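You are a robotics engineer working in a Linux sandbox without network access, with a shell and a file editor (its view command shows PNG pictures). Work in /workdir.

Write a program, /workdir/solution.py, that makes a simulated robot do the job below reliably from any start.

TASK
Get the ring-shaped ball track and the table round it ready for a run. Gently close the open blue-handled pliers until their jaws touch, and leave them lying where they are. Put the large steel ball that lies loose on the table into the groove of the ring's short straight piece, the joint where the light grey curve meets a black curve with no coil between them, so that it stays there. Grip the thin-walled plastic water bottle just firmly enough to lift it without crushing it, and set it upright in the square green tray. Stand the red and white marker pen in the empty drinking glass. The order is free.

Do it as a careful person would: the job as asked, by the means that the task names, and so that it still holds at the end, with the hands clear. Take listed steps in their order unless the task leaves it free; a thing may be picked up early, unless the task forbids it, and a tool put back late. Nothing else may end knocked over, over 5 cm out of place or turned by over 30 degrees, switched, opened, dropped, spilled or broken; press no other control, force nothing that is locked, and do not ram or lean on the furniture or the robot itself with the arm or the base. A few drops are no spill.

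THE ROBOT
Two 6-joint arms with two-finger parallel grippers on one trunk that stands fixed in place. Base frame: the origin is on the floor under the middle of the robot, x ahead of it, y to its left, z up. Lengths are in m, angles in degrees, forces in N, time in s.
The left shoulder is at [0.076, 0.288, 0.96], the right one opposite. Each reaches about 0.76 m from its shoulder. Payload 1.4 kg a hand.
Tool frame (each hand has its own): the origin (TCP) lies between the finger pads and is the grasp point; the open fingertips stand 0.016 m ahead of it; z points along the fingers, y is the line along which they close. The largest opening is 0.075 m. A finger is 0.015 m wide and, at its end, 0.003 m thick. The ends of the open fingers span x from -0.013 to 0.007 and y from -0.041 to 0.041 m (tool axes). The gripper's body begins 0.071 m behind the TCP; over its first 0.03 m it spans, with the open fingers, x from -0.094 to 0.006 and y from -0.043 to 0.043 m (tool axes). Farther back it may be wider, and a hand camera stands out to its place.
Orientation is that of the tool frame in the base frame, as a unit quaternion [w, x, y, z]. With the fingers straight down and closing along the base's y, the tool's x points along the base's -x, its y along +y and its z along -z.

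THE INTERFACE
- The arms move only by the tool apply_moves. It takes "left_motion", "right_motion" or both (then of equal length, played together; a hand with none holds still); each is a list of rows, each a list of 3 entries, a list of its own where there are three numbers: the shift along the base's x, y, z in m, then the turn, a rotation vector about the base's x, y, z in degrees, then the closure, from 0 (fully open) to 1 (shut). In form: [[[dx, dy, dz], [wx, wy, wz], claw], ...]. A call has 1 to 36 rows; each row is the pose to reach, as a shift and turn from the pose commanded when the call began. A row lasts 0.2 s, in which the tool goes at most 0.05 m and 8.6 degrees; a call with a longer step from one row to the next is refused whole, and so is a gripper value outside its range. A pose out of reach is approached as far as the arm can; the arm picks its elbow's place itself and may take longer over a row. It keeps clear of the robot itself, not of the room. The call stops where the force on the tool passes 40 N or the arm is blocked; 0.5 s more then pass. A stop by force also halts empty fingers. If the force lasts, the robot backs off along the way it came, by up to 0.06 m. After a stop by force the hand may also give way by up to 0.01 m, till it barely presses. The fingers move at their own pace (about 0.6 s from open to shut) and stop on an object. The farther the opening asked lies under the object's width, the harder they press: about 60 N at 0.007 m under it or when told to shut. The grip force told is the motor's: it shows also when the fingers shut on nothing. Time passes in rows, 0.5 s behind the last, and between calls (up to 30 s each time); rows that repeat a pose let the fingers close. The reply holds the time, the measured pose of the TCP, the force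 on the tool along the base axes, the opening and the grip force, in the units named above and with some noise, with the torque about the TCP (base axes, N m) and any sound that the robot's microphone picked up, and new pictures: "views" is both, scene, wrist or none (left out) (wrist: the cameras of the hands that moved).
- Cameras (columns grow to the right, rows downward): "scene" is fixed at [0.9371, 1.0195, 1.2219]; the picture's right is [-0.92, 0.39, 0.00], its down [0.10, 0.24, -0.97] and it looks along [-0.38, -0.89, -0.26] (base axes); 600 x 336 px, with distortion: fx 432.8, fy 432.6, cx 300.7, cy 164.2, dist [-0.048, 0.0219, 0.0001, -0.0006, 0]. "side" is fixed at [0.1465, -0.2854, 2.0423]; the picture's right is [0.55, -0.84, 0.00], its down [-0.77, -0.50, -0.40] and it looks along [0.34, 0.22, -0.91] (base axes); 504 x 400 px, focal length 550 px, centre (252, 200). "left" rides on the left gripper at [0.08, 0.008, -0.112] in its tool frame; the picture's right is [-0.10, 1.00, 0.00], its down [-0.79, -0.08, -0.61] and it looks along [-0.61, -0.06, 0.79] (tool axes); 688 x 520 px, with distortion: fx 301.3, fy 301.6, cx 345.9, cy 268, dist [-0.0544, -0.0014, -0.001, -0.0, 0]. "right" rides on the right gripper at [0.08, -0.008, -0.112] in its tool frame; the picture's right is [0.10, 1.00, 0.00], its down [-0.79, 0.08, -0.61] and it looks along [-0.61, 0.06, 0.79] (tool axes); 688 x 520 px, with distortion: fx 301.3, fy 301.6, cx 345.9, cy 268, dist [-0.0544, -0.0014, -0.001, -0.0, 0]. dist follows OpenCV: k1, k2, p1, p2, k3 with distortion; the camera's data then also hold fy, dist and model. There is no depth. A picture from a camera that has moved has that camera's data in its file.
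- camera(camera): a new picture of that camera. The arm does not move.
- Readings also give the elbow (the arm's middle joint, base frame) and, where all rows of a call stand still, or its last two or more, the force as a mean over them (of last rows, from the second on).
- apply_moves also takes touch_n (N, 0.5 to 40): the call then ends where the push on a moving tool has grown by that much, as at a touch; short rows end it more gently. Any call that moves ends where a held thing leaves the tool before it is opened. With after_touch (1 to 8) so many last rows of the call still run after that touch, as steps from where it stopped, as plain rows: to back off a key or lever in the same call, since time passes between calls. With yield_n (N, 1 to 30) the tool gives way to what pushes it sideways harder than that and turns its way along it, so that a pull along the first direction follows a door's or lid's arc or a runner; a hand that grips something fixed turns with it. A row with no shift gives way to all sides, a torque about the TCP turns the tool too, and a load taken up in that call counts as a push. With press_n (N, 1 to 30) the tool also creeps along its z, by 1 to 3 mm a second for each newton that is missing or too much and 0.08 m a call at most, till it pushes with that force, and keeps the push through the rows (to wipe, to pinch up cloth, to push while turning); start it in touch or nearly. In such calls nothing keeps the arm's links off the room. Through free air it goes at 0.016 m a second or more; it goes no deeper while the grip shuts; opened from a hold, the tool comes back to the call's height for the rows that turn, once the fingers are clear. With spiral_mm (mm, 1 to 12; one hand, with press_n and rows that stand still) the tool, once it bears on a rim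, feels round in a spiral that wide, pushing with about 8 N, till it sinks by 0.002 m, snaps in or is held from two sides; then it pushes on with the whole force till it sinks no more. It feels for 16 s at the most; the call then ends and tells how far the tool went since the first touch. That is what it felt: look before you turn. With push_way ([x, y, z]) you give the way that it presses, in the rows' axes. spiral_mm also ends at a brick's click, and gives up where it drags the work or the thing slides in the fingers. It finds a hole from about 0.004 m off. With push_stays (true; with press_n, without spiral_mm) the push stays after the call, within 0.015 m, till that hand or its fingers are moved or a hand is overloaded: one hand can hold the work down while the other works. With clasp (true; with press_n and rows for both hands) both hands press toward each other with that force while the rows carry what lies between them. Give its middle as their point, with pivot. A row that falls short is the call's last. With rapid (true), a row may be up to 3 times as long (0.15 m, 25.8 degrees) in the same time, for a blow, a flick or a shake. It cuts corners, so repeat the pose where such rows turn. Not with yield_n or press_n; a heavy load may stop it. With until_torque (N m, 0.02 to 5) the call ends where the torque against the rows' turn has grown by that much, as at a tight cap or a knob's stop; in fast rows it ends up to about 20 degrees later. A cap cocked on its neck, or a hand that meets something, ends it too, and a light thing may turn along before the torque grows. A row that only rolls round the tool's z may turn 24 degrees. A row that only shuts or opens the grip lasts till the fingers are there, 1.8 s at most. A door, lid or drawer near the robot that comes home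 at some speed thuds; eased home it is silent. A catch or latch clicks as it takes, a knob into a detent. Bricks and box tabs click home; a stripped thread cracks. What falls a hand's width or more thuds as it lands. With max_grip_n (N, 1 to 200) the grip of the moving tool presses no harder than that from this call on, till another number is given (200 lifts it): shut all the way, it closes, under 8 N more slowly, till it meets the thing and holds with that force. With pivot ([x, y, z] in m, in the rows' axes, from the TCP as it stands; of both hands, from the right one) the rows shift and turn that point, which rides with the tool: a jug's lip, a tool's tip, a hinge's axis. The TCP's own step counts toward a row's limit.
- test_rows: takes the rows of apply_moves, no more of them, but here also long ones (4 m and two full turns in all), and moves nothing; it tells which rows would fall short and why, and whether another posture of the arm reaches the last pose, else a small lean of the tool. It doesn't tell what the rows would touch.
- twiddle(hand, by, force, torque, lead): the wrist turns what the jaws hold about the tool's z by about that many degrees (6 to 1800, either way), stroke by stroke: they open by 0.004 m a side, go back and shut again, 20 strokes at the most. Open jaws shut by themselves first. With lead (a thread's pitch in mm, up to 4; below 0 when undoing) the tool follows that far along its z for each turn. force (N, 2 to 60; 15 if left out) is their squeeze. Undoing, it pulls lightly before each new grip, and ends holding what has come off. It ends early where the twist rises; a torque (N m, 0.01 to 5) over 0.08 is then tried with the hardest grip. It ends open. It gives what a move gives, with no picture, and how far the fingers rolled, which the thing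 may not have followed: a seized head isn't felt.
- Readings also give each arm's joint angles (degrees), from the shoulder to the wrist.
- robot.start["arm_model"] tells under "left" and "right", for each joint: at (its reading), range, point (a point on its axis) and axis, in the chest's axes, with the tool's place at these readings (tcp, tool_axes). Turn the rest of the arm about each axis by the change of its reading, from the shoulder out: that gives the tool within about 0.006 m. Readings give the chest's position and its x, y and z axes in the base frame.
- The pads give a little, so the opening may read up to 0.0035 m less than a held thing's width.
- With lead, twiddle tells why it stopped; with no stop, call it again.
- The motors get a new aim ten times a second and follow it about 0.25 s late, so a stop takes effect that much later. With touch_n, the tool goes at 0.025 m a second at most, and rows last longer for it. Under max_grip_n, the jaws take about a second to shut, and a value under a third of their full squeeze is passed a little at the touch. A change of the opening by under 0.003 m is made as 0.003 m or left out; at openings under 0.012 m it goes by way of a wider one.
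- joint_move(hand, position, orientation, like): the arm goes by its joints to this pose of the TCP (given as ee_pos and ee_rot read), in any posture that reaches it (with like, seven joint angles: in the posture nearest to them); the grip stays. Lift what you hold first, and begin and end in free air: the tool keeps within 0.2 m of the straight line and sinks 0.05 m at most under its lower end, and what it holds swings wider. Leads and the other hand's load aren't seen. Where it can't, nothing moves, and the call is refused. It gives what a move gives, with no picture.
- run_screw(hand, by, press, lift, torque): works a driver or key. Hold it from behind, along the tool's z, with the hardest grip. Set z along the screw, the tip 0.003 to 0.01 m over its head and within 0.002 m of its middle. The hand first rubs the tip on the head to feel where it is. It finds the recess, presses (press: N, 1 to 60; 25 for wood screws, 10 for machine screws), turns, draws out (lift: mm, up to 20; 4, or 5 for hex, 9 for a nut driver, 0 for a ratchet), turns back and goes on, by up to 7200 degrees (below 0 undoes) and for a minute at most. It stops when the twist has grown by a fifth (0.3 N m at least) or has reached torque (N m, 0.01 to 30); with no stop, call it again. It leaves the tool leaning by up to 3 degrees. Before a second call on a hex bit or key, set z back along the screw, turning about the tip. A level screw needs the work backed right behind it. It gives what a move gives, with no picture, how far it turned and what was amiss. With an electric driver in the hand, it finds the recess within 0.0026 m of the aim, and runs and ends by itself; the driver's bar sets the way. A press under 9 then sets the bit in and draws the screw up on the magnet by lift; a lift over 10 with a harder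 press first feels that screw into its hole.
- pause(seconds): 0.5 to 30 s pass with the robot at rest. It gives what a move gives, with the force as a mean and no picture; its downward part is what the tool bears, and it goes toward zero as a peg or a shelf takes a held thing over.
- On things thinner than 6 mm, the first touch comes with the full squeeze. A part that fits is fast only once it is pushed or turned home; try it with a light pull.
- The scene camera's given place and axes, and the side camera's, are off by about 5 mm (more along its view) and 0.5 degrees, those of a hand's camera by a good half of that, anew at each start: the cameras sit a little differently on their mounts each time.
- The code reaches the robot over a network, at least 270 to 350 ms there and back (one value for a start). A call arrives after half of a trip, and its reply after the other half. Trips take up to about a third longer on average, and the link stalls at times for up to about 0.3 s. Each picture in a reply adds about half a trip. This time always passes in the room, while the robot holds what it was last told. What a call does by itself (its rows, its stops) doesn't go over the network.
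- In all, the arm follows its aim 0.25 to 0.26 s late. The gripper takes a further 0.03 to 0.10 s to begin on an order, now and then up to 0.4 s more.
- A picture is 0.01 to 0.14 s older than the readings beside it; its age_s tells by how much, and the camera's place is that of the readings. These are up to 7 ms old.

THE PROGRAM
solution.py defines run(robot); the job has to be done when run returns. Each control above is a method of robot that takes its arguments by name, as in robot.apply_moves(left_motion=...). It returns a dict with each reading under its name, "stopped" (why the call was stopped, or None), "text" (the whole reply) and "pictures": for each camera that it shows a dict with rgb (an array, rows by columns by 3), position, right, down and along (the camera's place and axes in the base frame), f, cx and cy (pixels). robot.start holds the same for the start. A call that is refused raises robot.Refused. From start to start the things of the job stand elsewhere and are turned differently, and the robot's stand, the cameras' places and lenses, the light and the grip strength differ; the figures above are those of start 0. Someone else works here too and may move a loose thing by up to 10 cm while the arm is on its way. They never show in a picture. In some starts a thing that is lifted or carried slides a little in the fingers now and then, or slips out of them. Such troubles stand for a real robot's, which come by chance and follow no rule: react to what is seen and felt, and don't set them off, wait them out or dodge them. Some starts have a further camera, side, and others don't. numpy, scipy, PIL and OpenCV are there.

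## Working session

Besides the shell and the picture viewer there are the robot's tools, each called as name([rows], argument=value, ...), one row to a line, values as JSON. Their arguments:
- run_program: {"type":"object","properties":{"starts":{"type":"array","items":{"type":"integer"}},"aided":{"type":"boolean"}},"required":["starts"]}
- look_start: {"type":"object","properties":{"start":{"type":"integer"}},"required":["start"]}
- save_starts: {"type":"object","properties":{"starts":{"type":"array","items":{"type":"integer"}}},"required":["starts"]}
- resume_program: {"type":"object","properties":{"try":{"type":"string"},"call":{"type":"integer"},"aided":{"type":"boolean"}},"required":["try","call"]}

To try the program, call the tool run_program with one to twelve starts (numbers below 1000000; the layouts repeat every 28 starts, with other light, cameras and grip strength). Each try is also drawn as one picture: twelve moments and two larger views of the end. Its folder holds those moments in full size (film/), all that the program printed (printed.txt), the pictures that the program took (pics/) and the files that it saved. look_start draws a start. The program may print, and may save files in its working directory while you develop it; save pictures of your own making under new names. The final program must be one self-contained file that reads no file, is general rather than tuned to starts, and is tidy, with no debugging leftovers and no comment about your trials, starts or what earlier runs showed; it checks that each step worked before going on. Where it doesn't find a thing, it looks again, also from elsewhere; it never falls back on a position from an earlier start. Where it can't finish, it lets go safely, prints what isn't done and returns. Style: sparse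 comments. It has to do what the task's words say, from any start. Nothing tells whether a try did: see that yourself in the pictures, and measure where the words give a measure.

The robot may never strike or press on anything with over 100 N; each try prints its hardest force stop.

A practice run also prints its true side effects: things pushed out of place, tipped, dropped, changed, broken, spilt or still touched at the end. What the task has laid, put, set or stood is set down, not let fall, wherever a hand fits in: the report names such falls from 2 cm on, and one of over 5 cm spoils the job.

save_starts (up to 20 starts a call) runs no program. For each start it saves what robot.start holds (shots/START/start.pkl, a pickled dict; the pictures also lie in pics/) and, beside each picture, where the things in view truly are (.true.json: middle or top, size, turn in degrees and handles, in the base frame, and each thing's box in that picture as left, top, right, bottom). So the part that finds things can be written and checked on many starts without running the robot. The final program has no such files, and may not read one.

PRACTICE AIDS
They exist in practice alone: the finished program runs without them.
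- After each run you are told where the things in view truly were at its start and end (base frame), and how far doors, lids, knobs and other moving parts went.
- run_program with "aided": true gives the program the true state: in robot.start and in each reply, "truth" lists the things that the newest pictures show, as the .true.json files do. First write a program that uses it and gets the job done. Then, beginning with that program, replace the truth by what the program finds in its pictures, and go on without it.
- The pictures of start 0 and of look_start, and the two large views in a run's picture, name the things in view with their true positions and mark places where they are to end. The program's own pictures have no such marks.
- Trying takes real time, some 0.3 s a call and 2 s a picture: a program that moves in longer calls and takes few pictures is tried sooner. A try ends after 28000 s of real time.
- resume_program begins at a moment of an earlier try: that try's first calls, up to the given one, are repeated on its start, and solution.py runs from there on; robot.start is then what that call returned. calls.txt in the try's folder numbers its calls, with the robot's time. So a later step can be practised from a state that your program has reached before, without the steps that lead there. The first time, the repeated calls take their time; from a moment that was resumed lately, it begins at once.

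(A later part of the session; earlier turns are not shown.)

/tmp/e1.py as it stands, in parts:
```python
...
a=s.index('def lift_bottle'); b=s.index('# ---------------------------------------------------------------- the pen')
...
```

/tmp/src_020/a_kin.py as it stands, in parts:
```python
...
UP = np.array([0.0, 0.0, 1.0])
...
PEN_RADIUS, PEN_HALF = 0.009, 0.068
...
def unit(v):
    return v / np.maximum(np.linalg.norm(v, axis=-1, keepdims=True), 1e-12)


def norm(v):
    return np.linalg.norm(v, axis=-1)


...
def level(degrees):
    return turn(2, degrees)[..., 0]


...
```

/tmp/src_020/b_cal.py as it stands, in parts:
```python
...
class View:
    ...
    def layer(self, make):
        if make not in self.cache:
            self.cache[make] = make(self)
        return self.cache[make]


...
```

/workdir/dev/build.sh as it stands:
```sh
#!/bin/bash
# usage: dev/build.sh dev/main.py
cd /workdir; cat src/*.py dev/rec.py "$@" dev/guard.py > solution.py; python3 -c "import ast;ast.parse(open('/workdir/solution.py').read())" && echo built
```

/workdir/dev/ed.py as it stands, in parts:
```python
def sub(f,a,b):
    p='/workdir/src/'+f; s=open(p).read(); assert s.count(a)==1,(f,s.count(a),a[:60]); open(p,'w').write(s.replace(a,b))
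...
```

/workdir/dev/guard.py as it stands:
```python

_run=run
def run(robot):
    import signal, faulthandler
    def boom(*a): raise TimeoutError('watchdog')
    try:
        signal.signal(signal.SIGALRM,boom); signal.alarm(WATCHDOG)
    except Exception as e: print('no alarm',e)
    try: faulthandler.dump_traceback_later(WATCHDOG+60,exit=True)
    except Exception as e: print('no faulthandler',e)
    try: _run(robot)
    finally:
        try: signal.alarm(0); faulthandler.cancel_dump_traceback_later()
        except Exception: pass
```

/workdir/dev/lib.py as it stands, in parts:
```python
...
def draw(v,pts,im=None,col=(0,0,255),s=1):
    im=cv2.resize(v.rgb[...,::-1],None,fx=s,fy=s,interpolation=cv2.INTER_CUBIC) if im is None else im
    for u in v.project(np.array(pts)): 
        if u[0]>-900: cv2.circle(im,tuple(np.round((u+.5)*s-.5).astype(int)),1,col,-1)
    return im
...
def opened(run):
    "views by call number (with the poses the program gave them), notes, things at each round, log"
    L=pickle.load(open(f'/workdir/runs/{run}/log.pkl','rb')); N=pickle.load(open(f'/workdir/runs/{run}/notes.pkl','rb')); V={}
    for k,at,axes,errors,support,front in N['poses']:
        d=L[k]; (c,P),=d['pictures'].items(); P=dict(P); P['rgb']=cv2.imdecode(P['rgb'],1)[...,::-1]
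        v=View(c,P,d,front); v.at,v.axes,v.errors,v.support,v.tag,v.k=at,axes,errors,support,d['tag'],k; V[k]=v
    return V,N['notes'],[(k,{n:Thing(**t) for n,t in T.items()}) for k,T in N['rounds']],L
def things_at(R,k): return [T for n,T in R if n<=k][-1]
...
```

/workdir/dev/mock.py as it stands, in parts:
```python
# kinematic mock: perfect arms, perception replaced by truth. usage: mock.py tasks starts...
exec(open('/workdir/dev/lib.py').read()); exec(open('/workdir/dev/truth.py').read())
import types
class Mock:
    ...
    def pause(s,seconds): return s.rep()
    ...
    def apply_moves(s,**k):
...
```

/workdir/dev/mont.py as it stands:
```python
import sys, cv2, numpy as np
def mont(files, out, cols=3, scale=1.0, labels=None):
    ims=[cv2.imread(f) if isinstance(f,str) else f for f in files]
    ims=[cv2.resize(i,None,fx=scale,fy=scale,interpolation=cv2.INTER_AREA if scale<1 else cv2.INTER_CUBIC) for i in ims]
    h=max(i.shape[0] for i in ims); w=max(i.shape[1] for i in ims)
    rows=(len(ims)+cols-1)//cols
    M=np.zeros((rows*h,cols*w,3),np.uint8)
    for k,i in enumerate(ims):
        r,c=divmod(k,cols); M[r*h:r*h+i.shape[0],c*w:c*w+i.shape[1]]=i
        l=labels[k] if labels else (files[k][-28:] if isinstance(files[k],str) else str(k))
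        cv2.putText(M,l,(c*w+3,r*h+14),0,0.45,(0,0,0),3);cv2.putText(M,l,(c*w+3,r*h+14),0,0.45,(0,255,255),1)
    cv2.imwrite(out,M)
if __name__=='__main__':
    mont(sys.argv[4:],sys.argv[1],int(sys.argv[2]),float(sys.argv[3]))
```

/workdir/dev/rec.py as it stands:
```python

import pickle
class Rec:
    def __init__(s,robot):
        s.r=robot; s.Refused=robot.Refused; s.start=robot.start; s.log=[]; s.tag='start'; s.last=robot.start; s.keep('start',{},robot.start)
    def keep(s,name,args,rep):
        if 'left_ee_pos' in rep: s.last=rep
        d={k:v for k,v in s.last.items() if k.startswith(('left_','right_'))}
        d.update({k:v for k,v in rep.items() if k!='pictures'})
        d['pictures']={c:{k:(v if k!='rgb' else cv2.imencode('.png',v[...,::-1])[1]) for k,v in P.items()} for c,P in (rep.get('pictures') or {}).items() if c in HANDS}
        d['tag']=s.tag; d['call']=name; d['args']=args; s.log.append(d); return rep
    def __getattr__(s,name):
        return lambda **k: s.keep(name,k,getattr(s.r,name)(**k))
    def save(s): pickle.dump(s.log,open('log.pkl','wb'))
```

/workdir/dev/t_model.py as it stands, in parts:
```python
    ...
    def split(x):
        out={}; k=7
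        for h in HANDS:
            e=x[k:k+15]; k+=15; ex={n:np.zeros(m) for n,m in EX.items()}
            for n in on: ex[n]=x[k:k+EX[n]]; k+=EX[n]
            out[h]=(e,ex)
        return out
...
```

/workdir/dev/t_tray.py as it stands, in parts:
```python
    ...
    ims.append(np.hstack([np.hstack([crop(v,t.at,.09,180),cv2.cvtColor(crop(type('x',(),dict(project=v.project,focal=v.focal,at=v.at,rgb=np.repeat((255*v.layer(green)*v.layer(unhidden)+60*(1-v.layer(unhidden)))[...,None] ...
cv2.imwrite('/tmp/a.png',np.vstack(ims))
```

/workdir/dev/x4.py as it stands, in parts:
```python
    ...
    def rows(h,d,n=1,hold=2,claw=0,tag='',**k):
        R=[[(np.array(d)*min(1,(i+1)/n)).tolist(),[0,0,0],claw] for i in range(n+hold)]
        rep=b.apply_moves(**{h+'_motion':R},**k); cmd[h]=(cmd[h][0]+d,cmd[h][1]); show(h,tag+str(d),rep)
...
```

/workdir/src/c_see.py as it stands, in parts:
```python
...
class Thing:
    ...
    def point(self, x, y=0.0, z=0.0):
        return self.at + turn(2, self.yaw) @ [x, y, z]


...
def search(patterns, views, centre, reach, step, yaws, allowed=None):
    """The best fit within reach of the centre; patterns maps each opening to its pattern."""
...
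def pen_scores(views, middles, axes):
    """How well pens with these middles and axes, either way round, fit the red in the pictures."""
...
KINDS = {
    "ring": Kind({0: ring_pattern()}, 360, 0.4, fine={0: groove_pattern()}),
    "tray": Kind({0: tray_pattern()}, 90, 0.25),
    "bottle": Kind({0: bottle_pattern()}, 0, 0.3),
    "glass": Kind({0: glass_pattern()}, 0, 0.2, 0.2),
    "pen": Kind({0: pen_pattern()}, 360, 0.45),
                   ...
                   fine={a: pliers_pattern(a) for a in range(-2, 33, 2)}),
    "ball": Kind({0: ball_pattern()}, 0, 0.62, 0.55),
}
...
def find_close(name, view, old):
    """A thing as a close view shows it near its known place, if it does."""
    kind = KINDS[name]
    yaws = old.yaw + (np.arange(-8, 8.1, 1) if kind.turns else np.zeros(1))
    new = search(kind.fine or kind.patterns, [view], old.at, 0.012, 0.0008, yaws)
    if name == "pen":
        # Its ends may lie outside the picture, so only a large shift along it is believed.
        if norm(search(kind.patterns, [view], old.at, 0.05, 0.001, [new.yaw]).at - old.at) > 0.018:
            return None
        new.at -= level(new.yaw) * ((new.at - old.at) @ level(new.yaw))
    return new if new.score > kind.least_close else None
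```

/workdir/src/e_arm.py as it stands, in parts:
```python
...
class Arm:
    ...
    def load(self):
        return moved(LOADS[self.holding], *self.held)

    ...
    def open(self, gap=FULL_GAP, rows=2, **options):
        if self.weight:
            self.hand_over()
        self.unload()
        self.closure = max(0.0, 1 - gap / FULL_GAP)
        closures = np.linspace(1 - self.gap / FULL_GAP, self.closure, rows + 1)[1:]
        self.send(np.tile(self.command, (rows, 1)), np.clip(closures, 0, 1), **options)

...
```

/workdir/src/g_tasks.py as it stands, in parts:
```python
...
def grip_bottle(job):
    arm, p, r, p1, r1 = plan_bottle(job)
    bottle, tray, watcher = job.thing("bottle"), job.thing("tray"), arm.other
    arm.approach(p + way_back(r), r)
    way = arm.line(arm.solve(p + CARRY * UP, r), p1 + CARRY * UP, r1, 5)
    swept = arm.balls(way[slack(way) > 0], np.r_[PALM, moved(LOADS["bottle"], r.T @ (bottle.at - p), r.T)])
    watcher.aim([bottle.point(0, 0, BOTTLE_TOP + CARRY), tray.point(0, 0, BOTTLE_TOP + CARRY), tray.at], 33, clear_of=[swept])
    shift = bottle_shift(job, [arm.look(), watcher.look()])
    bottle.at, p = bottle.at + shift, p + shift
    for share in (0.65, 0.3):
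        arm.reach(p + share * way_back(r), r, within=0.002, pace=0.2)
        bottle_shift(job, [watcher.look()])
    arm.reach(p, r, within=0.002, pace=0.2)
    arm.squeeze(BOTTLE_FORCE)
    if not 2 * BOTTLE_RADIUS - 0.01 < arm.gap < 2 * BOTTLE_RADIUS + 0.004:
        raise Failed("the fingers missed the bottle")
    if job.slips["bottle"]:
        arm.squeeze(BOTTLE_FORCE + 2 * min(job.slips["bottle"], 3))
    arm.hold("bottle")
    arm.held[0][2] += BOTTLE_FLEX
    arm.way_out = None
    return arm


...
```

```bash
cd /workdir; cat > dev/z3.py <<'E'
WATCHDOG=900
def run(robot):
    L=pickle.load(open('/workdir/runs/021_start1010/log.pkl','rb')); rows=L[213]['args']['right_motion']
    def show(tag,rep):
        b=[t for t in rep['truth'] if 'bottle' in t['name'] and 'centre' in t]
        print(tag,'t',rep['time'],np.round(np.array(rep['right_ee_pos'])*1e3).astype(int),rep['right_finger_gap'],rep['right_grip_force'],b[0]['centre'] if b else '',(rep['stopped'] or '')[8:65]); return rep
    back=[[(np.array(r[0])-rows[-1][0]).tolist(),(np.array(r[1])-rows[-1][1]).tolist(),1.0] for r in rows[::-1]+[[[0,0,0],[0,0,0],1]]]
    for force in (14,4,3,2,1.5):
        for _ in range(3): rep=robot.apply_moves(right_motion=[[[0,0,0],[0,0,0],1.0]]*4,max_grip_n=force)
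        show('grip %s'%force,rep)
        if show('lift',robot.apply_moves(right_motion=rows))['stopped']: break
        if show('wait',robot.pause(seconds=8))['stopped']: break
        if show('down',robot.apply_moves(right_motion=back))['stopped']: break
        robot.apply_moves(right_motion=[[[0,0,0],[0,0,0],0.0]]*5)
E
dev/build.sh dev/z3.py
```

```text
built
```

resume_program(try="021_start1010", call=210, aided=true)

```text
start 1010: the program ran to its end; ended at 651 s after 35 calls; force stops 0; side effects: water bottle is still touched; picture: runs/022_start1010/film.png
truly, at the start (base frame, m): pliers handle middle [0.339, -0.009, 0.755], turned to 25.0 degrees (shut 0.0, open 30.0); large steel ball middle [0.5, 0.095, 0.759], turned -144.0 degrees; straight track groove top [0.584, 0.192, 0.791], turned -10.0 degrees; water bottle middle [0.668, -0.209, 0.856], turned -46.0 degrees; pin tray top [0.53, -0.163, 0.752], turned -135.0 degrees; marker pen middle [0.474, 0.036, 0.759], turned -46.0 degrees; rinsing glass middle [0.598, 0.04, 0.796], turned -179.0 degrees; pin tray middle [0.53, -0.163, 0.76], turned -135.0 degrees; lid middle [0.668, -0.209, 0.96], turned -46.0 degrees; long-nose pliers middle [0.375, 0.021, 0.755], turned -45.0 degrees; speckled track curve middle [0.483, 0.266, 0.787], turned -135.0 degrees; steel ball middle [0.443, 0.376, 0.798], turned -135.0 degrees; coil lead middle [0.412, 0.424, 0.796]; taped coil middle [0.446, 0.4, 0.789], turned -98.0 degrees; straight track piece middle [0.583, 0.187, 0.781], turned -10.0 degrees
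truly, at the end (base frame, m): pliers handle middle [0.338, 0.004, 0.755], turned to -0.0 degrees (shut 0.0, open 30.0); large steel ball middle [0.581, 0.192, 0.809], turned -27.0 degrees; straight track groove top [0.584, 0.19, 0.791], turned -10.0 degrees; water bottle middle [0.642, -0.228, 0.859], turned -37.0 degrees; pin tray top [0.53, -0.163, 0.752], turned -135.0 degrees; marker pen middle [0.474, 0.036, 0.759], turned -46.0 degrees; rinsing glass middle [0.598, 0.04, 0.796], turned -179.0 degrees; lid middle [0.661, -0.217, 0.96], turned -37.0 degrees; pin tray middle [0.53, -0.163, 0.76], turned -135.0 degrees; tare button middle [0.829, -0.048, 0.775], slid to -0.0 (shut 0.0, open 0.002); parts scale middle [0.905, -0.057, 0.764], turned -135.0 degrees; scale power button middle [0.897, 0.02, 0.775], slid to -0.0 (shut 0.0, open 0.002); long-nose pliers middle [0.368, 0.02, 0.755], turned -35.0 degrees; straight track piece middle [0.583, 0.185, 0.781], turned -10.0 degrees; speckled track curve middle [0.483, 0.266, 0.787], turned -135.0 degrees; silver track curve middle [0.702, 0.227, 0.786], turned -135.0 degrees
truly, parts that move: pliers handle turns from 0 (shut) to 30 (open) degrees: 25 at the start, -0 to 25 on the way, -0 at the end; tare button slides from 0 (shut) to 2 (open) mm: -0 at the start, -0 to -0 on the way, -0 at the end; scale power button slides from 0 (shut) to 2 (open) mm: -0 at the start, -0 to -0 on the way, -0 at the end
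grip 14 t 527.9 [ 663 -210  866] 0.0621 10.1 [0.668, -0.209, 0.857] 
lift t 531.8 [ 646 -220  906] 0.0621 0.6 [0.642, -0.217, 0.857] 
wait t 540.6 [ 647 -219  910] 0.0531 11.2 [0.644, -0.219, 0.858] 
down t 544.6 [ 670 -200  909] 0.0515 11.3 [0.661, -0.204, 0.859] 
grip 4 t 552.8 [ 665 -204  876] 0.0586 7.3 [0.646, -0.219, 0.858] 
lift t 556.7 [ 646 -220  903] 0.0586 6.8 [0.626, -0.235, 0.884] 
wait t 565.5 [ 646 -221  903] 0.0586 6.6 [0.626, -0.236, 0.884] 
down t 569.6 [ 662 -205  876] 0.0586 6.4 [0.641, -0.222, 0.859] 
grip 3 t 578.6 [ 661 -204  878] 0.0582 6.2 [0.64, -0.223, 0.859] 
lift t 582.4 [ 647 -220  904] 0.0582 5.9 [0.625, -0.237, 0.885] 
wait t 591.3 [ 647 -220  904] 0.0582 5.5 [0.625, -0.237, 0.885] 
down t 595.4 [ 662 -206  876] 0.0582 5.4 [0.639, -0.226, 0.859] 
grip 2 t 604.8 [ 661 -206  878] 0.0579 5.2 [0.639, -0.226, 0.859] 
lift t 608.7 [ 647 -220  904] 0.0579 3.9 [0.625, -0.238, 0.883] 
wait t 617.5 [ 646 -221  904] 0.0579 4.5 [0.624, -0.238, 0.883] 
down t 621.6 [ 663 -207  877] 0.0579 4.8 [0.64, -0.228, 0.859] 
grip 1.5 t 630.9 [ 662 -207  878] 0.0579 5.2 [0.64, -0.228, 0.859] 
lift t 634.8 [ 647 -220  903] 0.0579 5.1 [0.625, -0.237, 0.881] 
wait t 643.6 [ 646 -220  903] 0.0579 5.4 [0.625, -0.237, 0.881] 
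down t 647.7 [ 663 -206  878] 0.0579 5.5 [0.64, -0.226, 0.859]
```

```bash
cd /workdir; cat > /tmp/v.py <<'E'
exec(open('/workdir/dev/lib.py').read())
ims=[]
for run,k,name in [('165',141,'ball'),('165',149,'ball'),('194',140,'ball'),('2022',156,'ball'),('162',151,'ball'),('148',142,'ball'),('3019',272,'pen'),('3019',281,'pen'),('165',338,'pen'),('40012',326,'pen'),('2022',85,'pliers'),('2022',96,'pliers')]:
    V,N,R,L=opened('021_start'+run); v=V[k]; t=things_at(R,k)[name]
    im=v.rgb[...,::-1].copy(); im[v.layer(unhidden)==0]//=2
    im=draw(v,[t.point(x,0,.009) for x in {'ball':[0],'pen':[-.068,0,.068],'pliers':[0,.04]}[name]],im,(0,255,0))
    im=im[0:360,165:525].copy(); cv2.putText(im,f'{run} {k}',(5,350),0,.6,(0,255,0),2); ims.append(im)
cv2.imwrite('/tmp/a.png',np.vstack([np.hstack(ims[i:i+4]) for i in range(0,12,4)]))
E
python3 /tmp/v.py
```

```text
Traceback (most recent call last):
  File "/tmp/v.py", line 4, in <module>
    V,N,R,L=opened('021_start'+run); v=V[k]; t=things_at(R,k)[name]
                                       ~^^^
KeyError: 141
```

View /tmp/a.png

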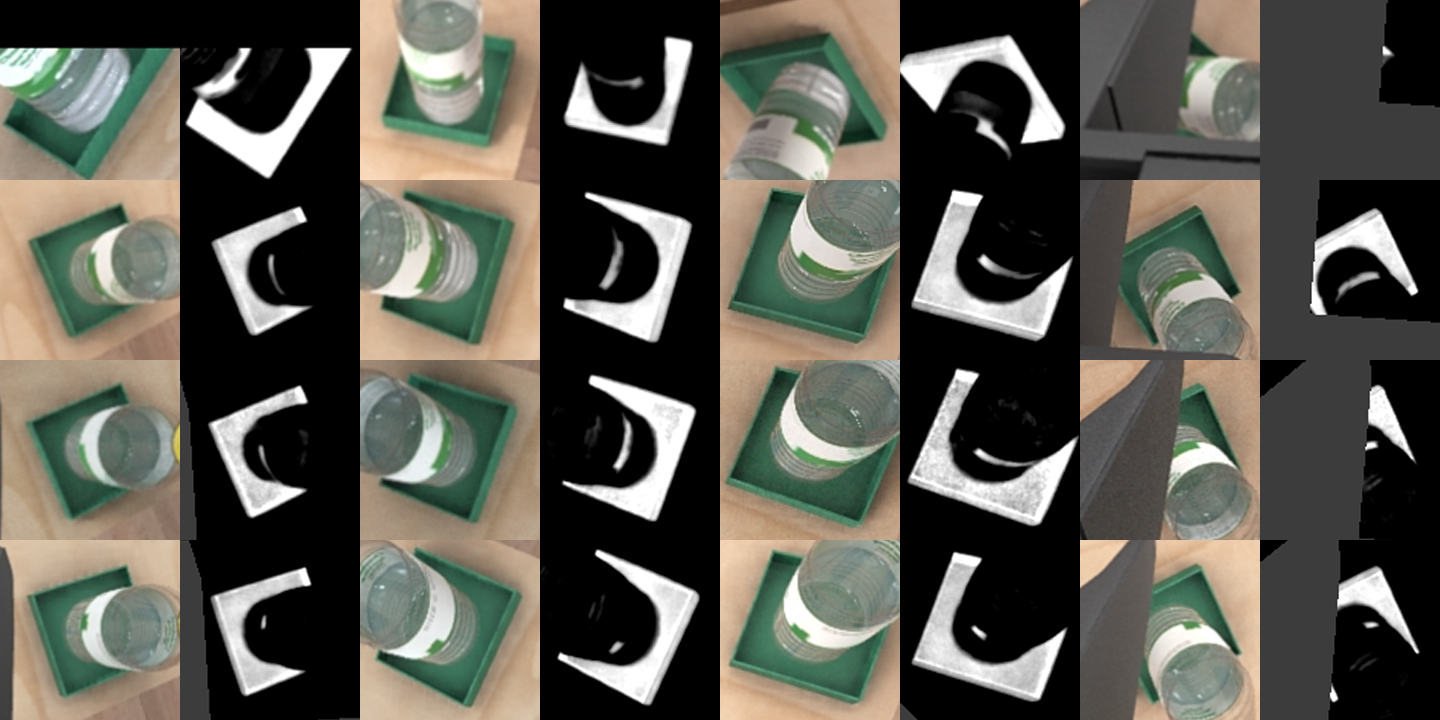

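```bash
cd /workdir; sed -i 's/v=V\[k\]/v=V[k-1]/' /tmp/v.py; python3 /tmp/v.py
```

```text
(no output)
```

View /tmp/a.png

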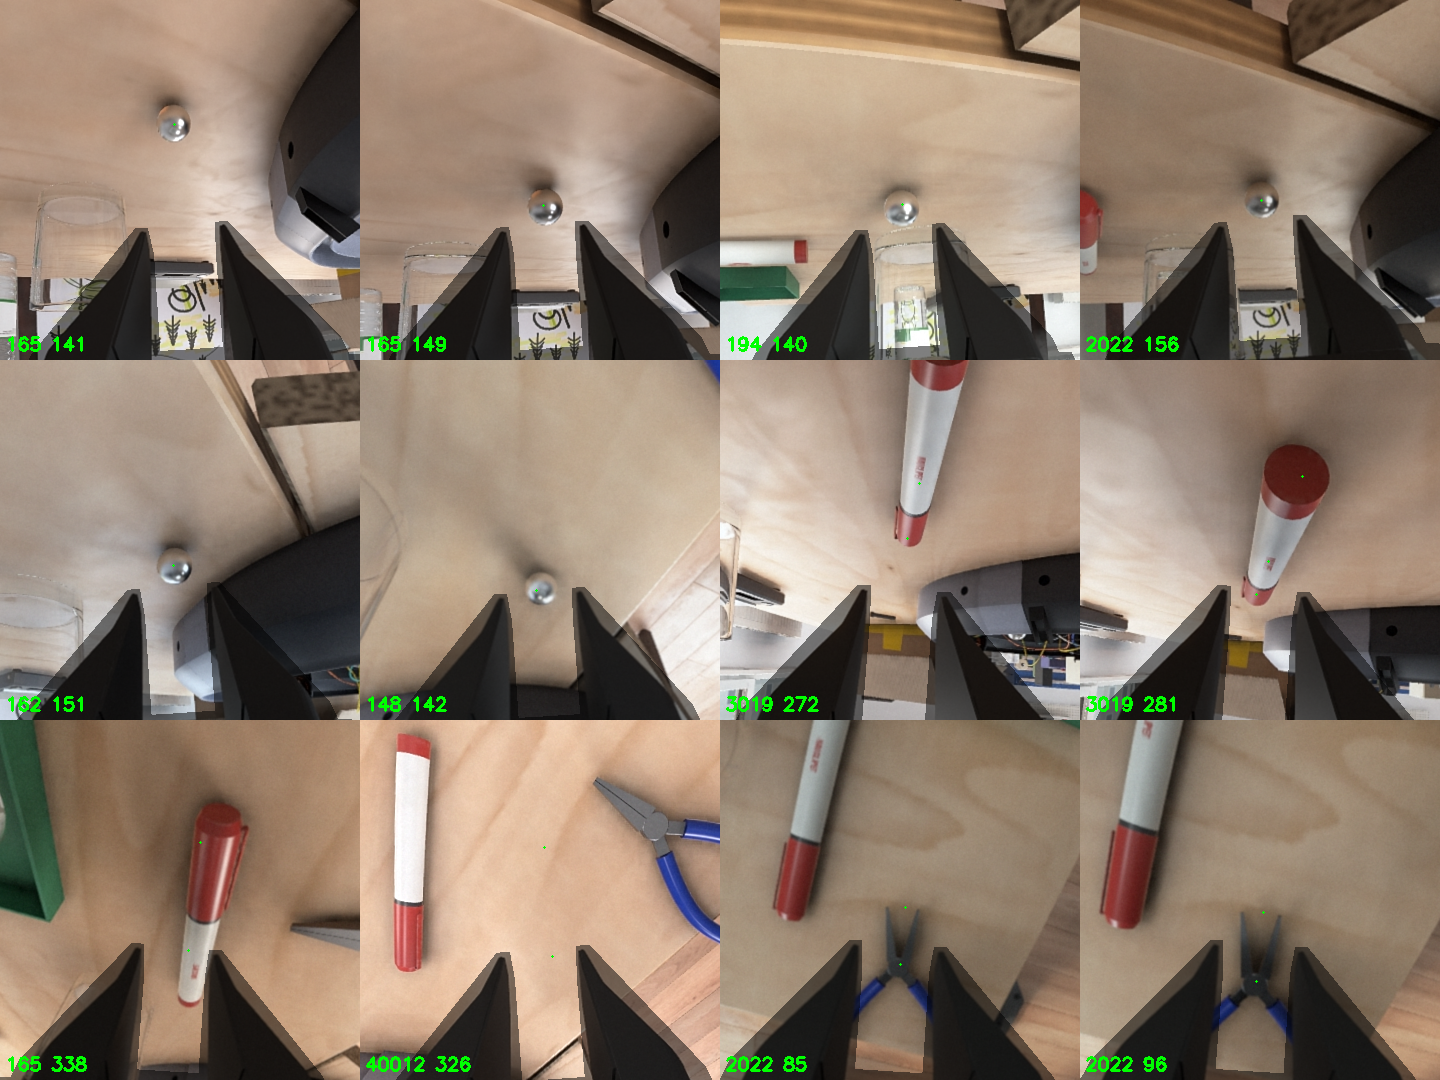

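```bash
cd /workdir; cat > dev/t_close.py <<'E'
exec(open('/workdir/dev/lib.py').read())
def cases(runs):
    for run in runs:
        V,N,R,L=opened(run)
        for k,s in N:
            if s.split()[0]=='close': yield run,k,s.split()[1],V[k-1],things_at(R,k)[s.split()[1]]
if __name__=='__main__':
  for run,k,name,v,t in cases(sys.argv[1:]):
    if name not in('ball','pen'): continue
    kind=KINDS[name]; yaws=t.yaw+(np.arange(-8,8.1,1) if kind.turns else np.zeros(1))
    a=search(kind.patterns,[v],t.at,.012,.0008,yaws); b=search(kind.patterns,[v],t.at,.05,.001,[a.yaw])
    el=np.degrees(np.arcsin(unit(v.at-t.at)[2]))
    ex=''
    if name=='pen':
        d=np.arange(-.05,.051,.01); ax=np.tile(level(a.yaw),(len(d),1)); mid=a.at-((a.at-t.at)@level(a.yaw))*level(a.yaw)+PEN_RADIUS*UP
        ex=(100*pen_scores([v],mid+d[:,None]*ax,ax)).round().astype(int).tolist()
    if el<50 or a.score<.6: print(run[9:],k,name,'el %.0f near %.2f %.0f wide %.2f %.0f'%(el,a.score,1e3*norm(a.at-t.at),b.score,1e3*norm(b.at-t.at)),ex)
E
OMP_NUM_THREADS=1 python3 dev/t_close.py $(cd runs; ls -d 021*)
```

```text
143 132 ball el 47 near 0.85 2 wide 0.84 2 
143 138 ball el 37 near 0.80 5 wide 0.79 5 
143 273 pen el 46 near 0.72 6 wide 0.70 6 [-10, 5, 21, 36, 54, 51, 44, 33, 16, 3, 2]
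143 281 pen el 36 near 0.63 10 wide 0.61 12 [6, 7, 19, 30, 59, 58, 52, 27, 10, 1, 5]
162 142 ball el 42 near 0.77 1 wide 0.75 1 
162 151 ball el 32 near 0.58 2 wide 0.56 1 
162 284 pen el 67 near 0.52 6 wide 0.50 7 [-12, 23, 18, 16, 22, 12, 0, 0, 0, 0, 7]
162 297 pen el 60 near 0.58 8 wide 0.58 7 [-8, 17, 29, 29, 48, 13, 4, 0, 0, 0, 3]
165 141 ball el 40 near 0.74 2 wide 0.73 1 
165 149 ball el 27 near 0.48 3 wide 0.49 34 
165 188 ball el 39 near 0.74 3 wide 0.73 4 
165 196 ball el 27 near 0.49 8 wide 0.49 34 
165 328 pen el 67 near 0.55 6 wide 0.54 5 [-11, 18, 18, 18, 23, 10, 0, 0, 0, 0, 7]
165 338 pen el 60 near 0.10 6 wide 0.53 52 [38, 28, 14, 8, -5, 9, 21, 30, 29, 38, 30]
165 378 pen el 45 near 0.65 8 wide 0.65 8 [2, 13, 26, 39, 59, 50, 44, 34, 22, 9, 10]
165 382 pen el 36 near 0.62 14 wide 0.63 12 [15, 17, 34, 43, 56, 49, 50, 33, 22, 4, 15]
192 130 ball el 43 near 0.79 2 wide 0.79 1 
192 139 ball el 33 near 0.71 6 wide 0.72 6 
194 132 ball el 39 near 0.77 4 wide 0.76 4 
194 140 ball el 27 near 0.61 14 wide 0.62 14 
195 134 ball el 35 near 0.71 2 wide 0.72 3 
195 138 ball el 24 near 0.58 6 wide 0.58 8 
2022 148 ball el 39 near 0.77 2 wide 0.76 2 
2022 156 ball el 28 near 0.56 7 wide 0.55 7 
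3019 131 ball el 47 near 0.84 0 wide 0.83 0 
3019 139 ball el 36 near 0.78 3 wide 0.77 3 
3019 272 pen el 35 near 0.60 5 wide 0.59 5 [0, -2, 16, 13, 22, 33, 39, 23, 16, 6, 0]
3019 281 pen el 23 near 0.35 14 wide 0.42 33 [0, 6, 22, 37, 43, 16, 13, 19, 31, 20, 11]
3019 321 pen el 35 near 0.56 5 wide 0.55 4 [0, -1, 16, 14, 17, 36, 38, 23, 16, 6, 0]
3019 325 pen el 22 near 0.36 6 wide 0.40 29 [0, 3, 13, 17, 29, 15, 23, 25, 25, 13, 6]
40012 130 ball el 46 near 0.84 1 wide 0.84 2 
40012 136 ball el 35 near 0.76 2 wide 0.75 3 
40012 267 pen el 35 near 0.72 12 wide 0.72 11 [14, 12, 29, 38, 68, 52, 49, 32, 17, 3, 10]
40012 273 pen el 24 near 0.56 12 wide 0.61 17 [3, 16, 31, 47, 45, 45, 52, 37, 21, 0, 20]
40012 326 pen el 87 near 0.05 2 wide 0.14 62 [0, 6, 4, 2, 0, 3, -5, 0, 0, 0, 0]
40012 363 pen el 56 near 0.50 1 wide 0.50 1 [6, 0, 12, 17, 11, 37, -4, 8, 7, 6, 4]
40012 367 pen el 49 near 0.61 6 wide 0.60 7 [0, -13, 21, 16, 14, 23, 25, 10, 3, -9, -4]
500017 133 ball el 46 near 0.87 2 wide 0.86 2 
500017 141 ball el 37 near 0.79 3 wide 0.78 3 
```

```bash
cd /workdir; cat > /tmp/e.py <<'E'
exec(open('/workdir/dev/ed.py').read())
sub('c_see.py','''        if norm(search(kind.patterns, [view], old.at, 0.05, 0.001, [new.yaw]).at - old.at) > 0.018:
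''','''        if search(kind.patterns, [view], old.at, 0.05, 0.001, [new.yaw]).score > new.score + 0.15:
''')
sub('c_see.py','0, 0.62, 0.55),','0, 0.62, 0.45),')
sub('g_tasks.py','BOTTLE_FORCE + 2 * min(job.slips["bottle"], 3)','BOTTLE_FORCE + min(job.slips["bottle"], 3)')
E
python3 /tmp/e.py; dev/build.sh dev/y6.py; python3 -c "
import random; random.seed(5)
print([ (n,n%28) for n in [28*random.randrange(50,35000)+l for l in (0,1,3,7,8,9,10,11,12,14,16,17)]])"
```

```text
built
[(470120, 0), (659289, 1), (974011, 3), (54607, 7), (855828, 8), (458397, 9), (96554, 10), (289223, 11), (209144, 12), (683634, 14), (862136, 16), (453869, 17)]
```

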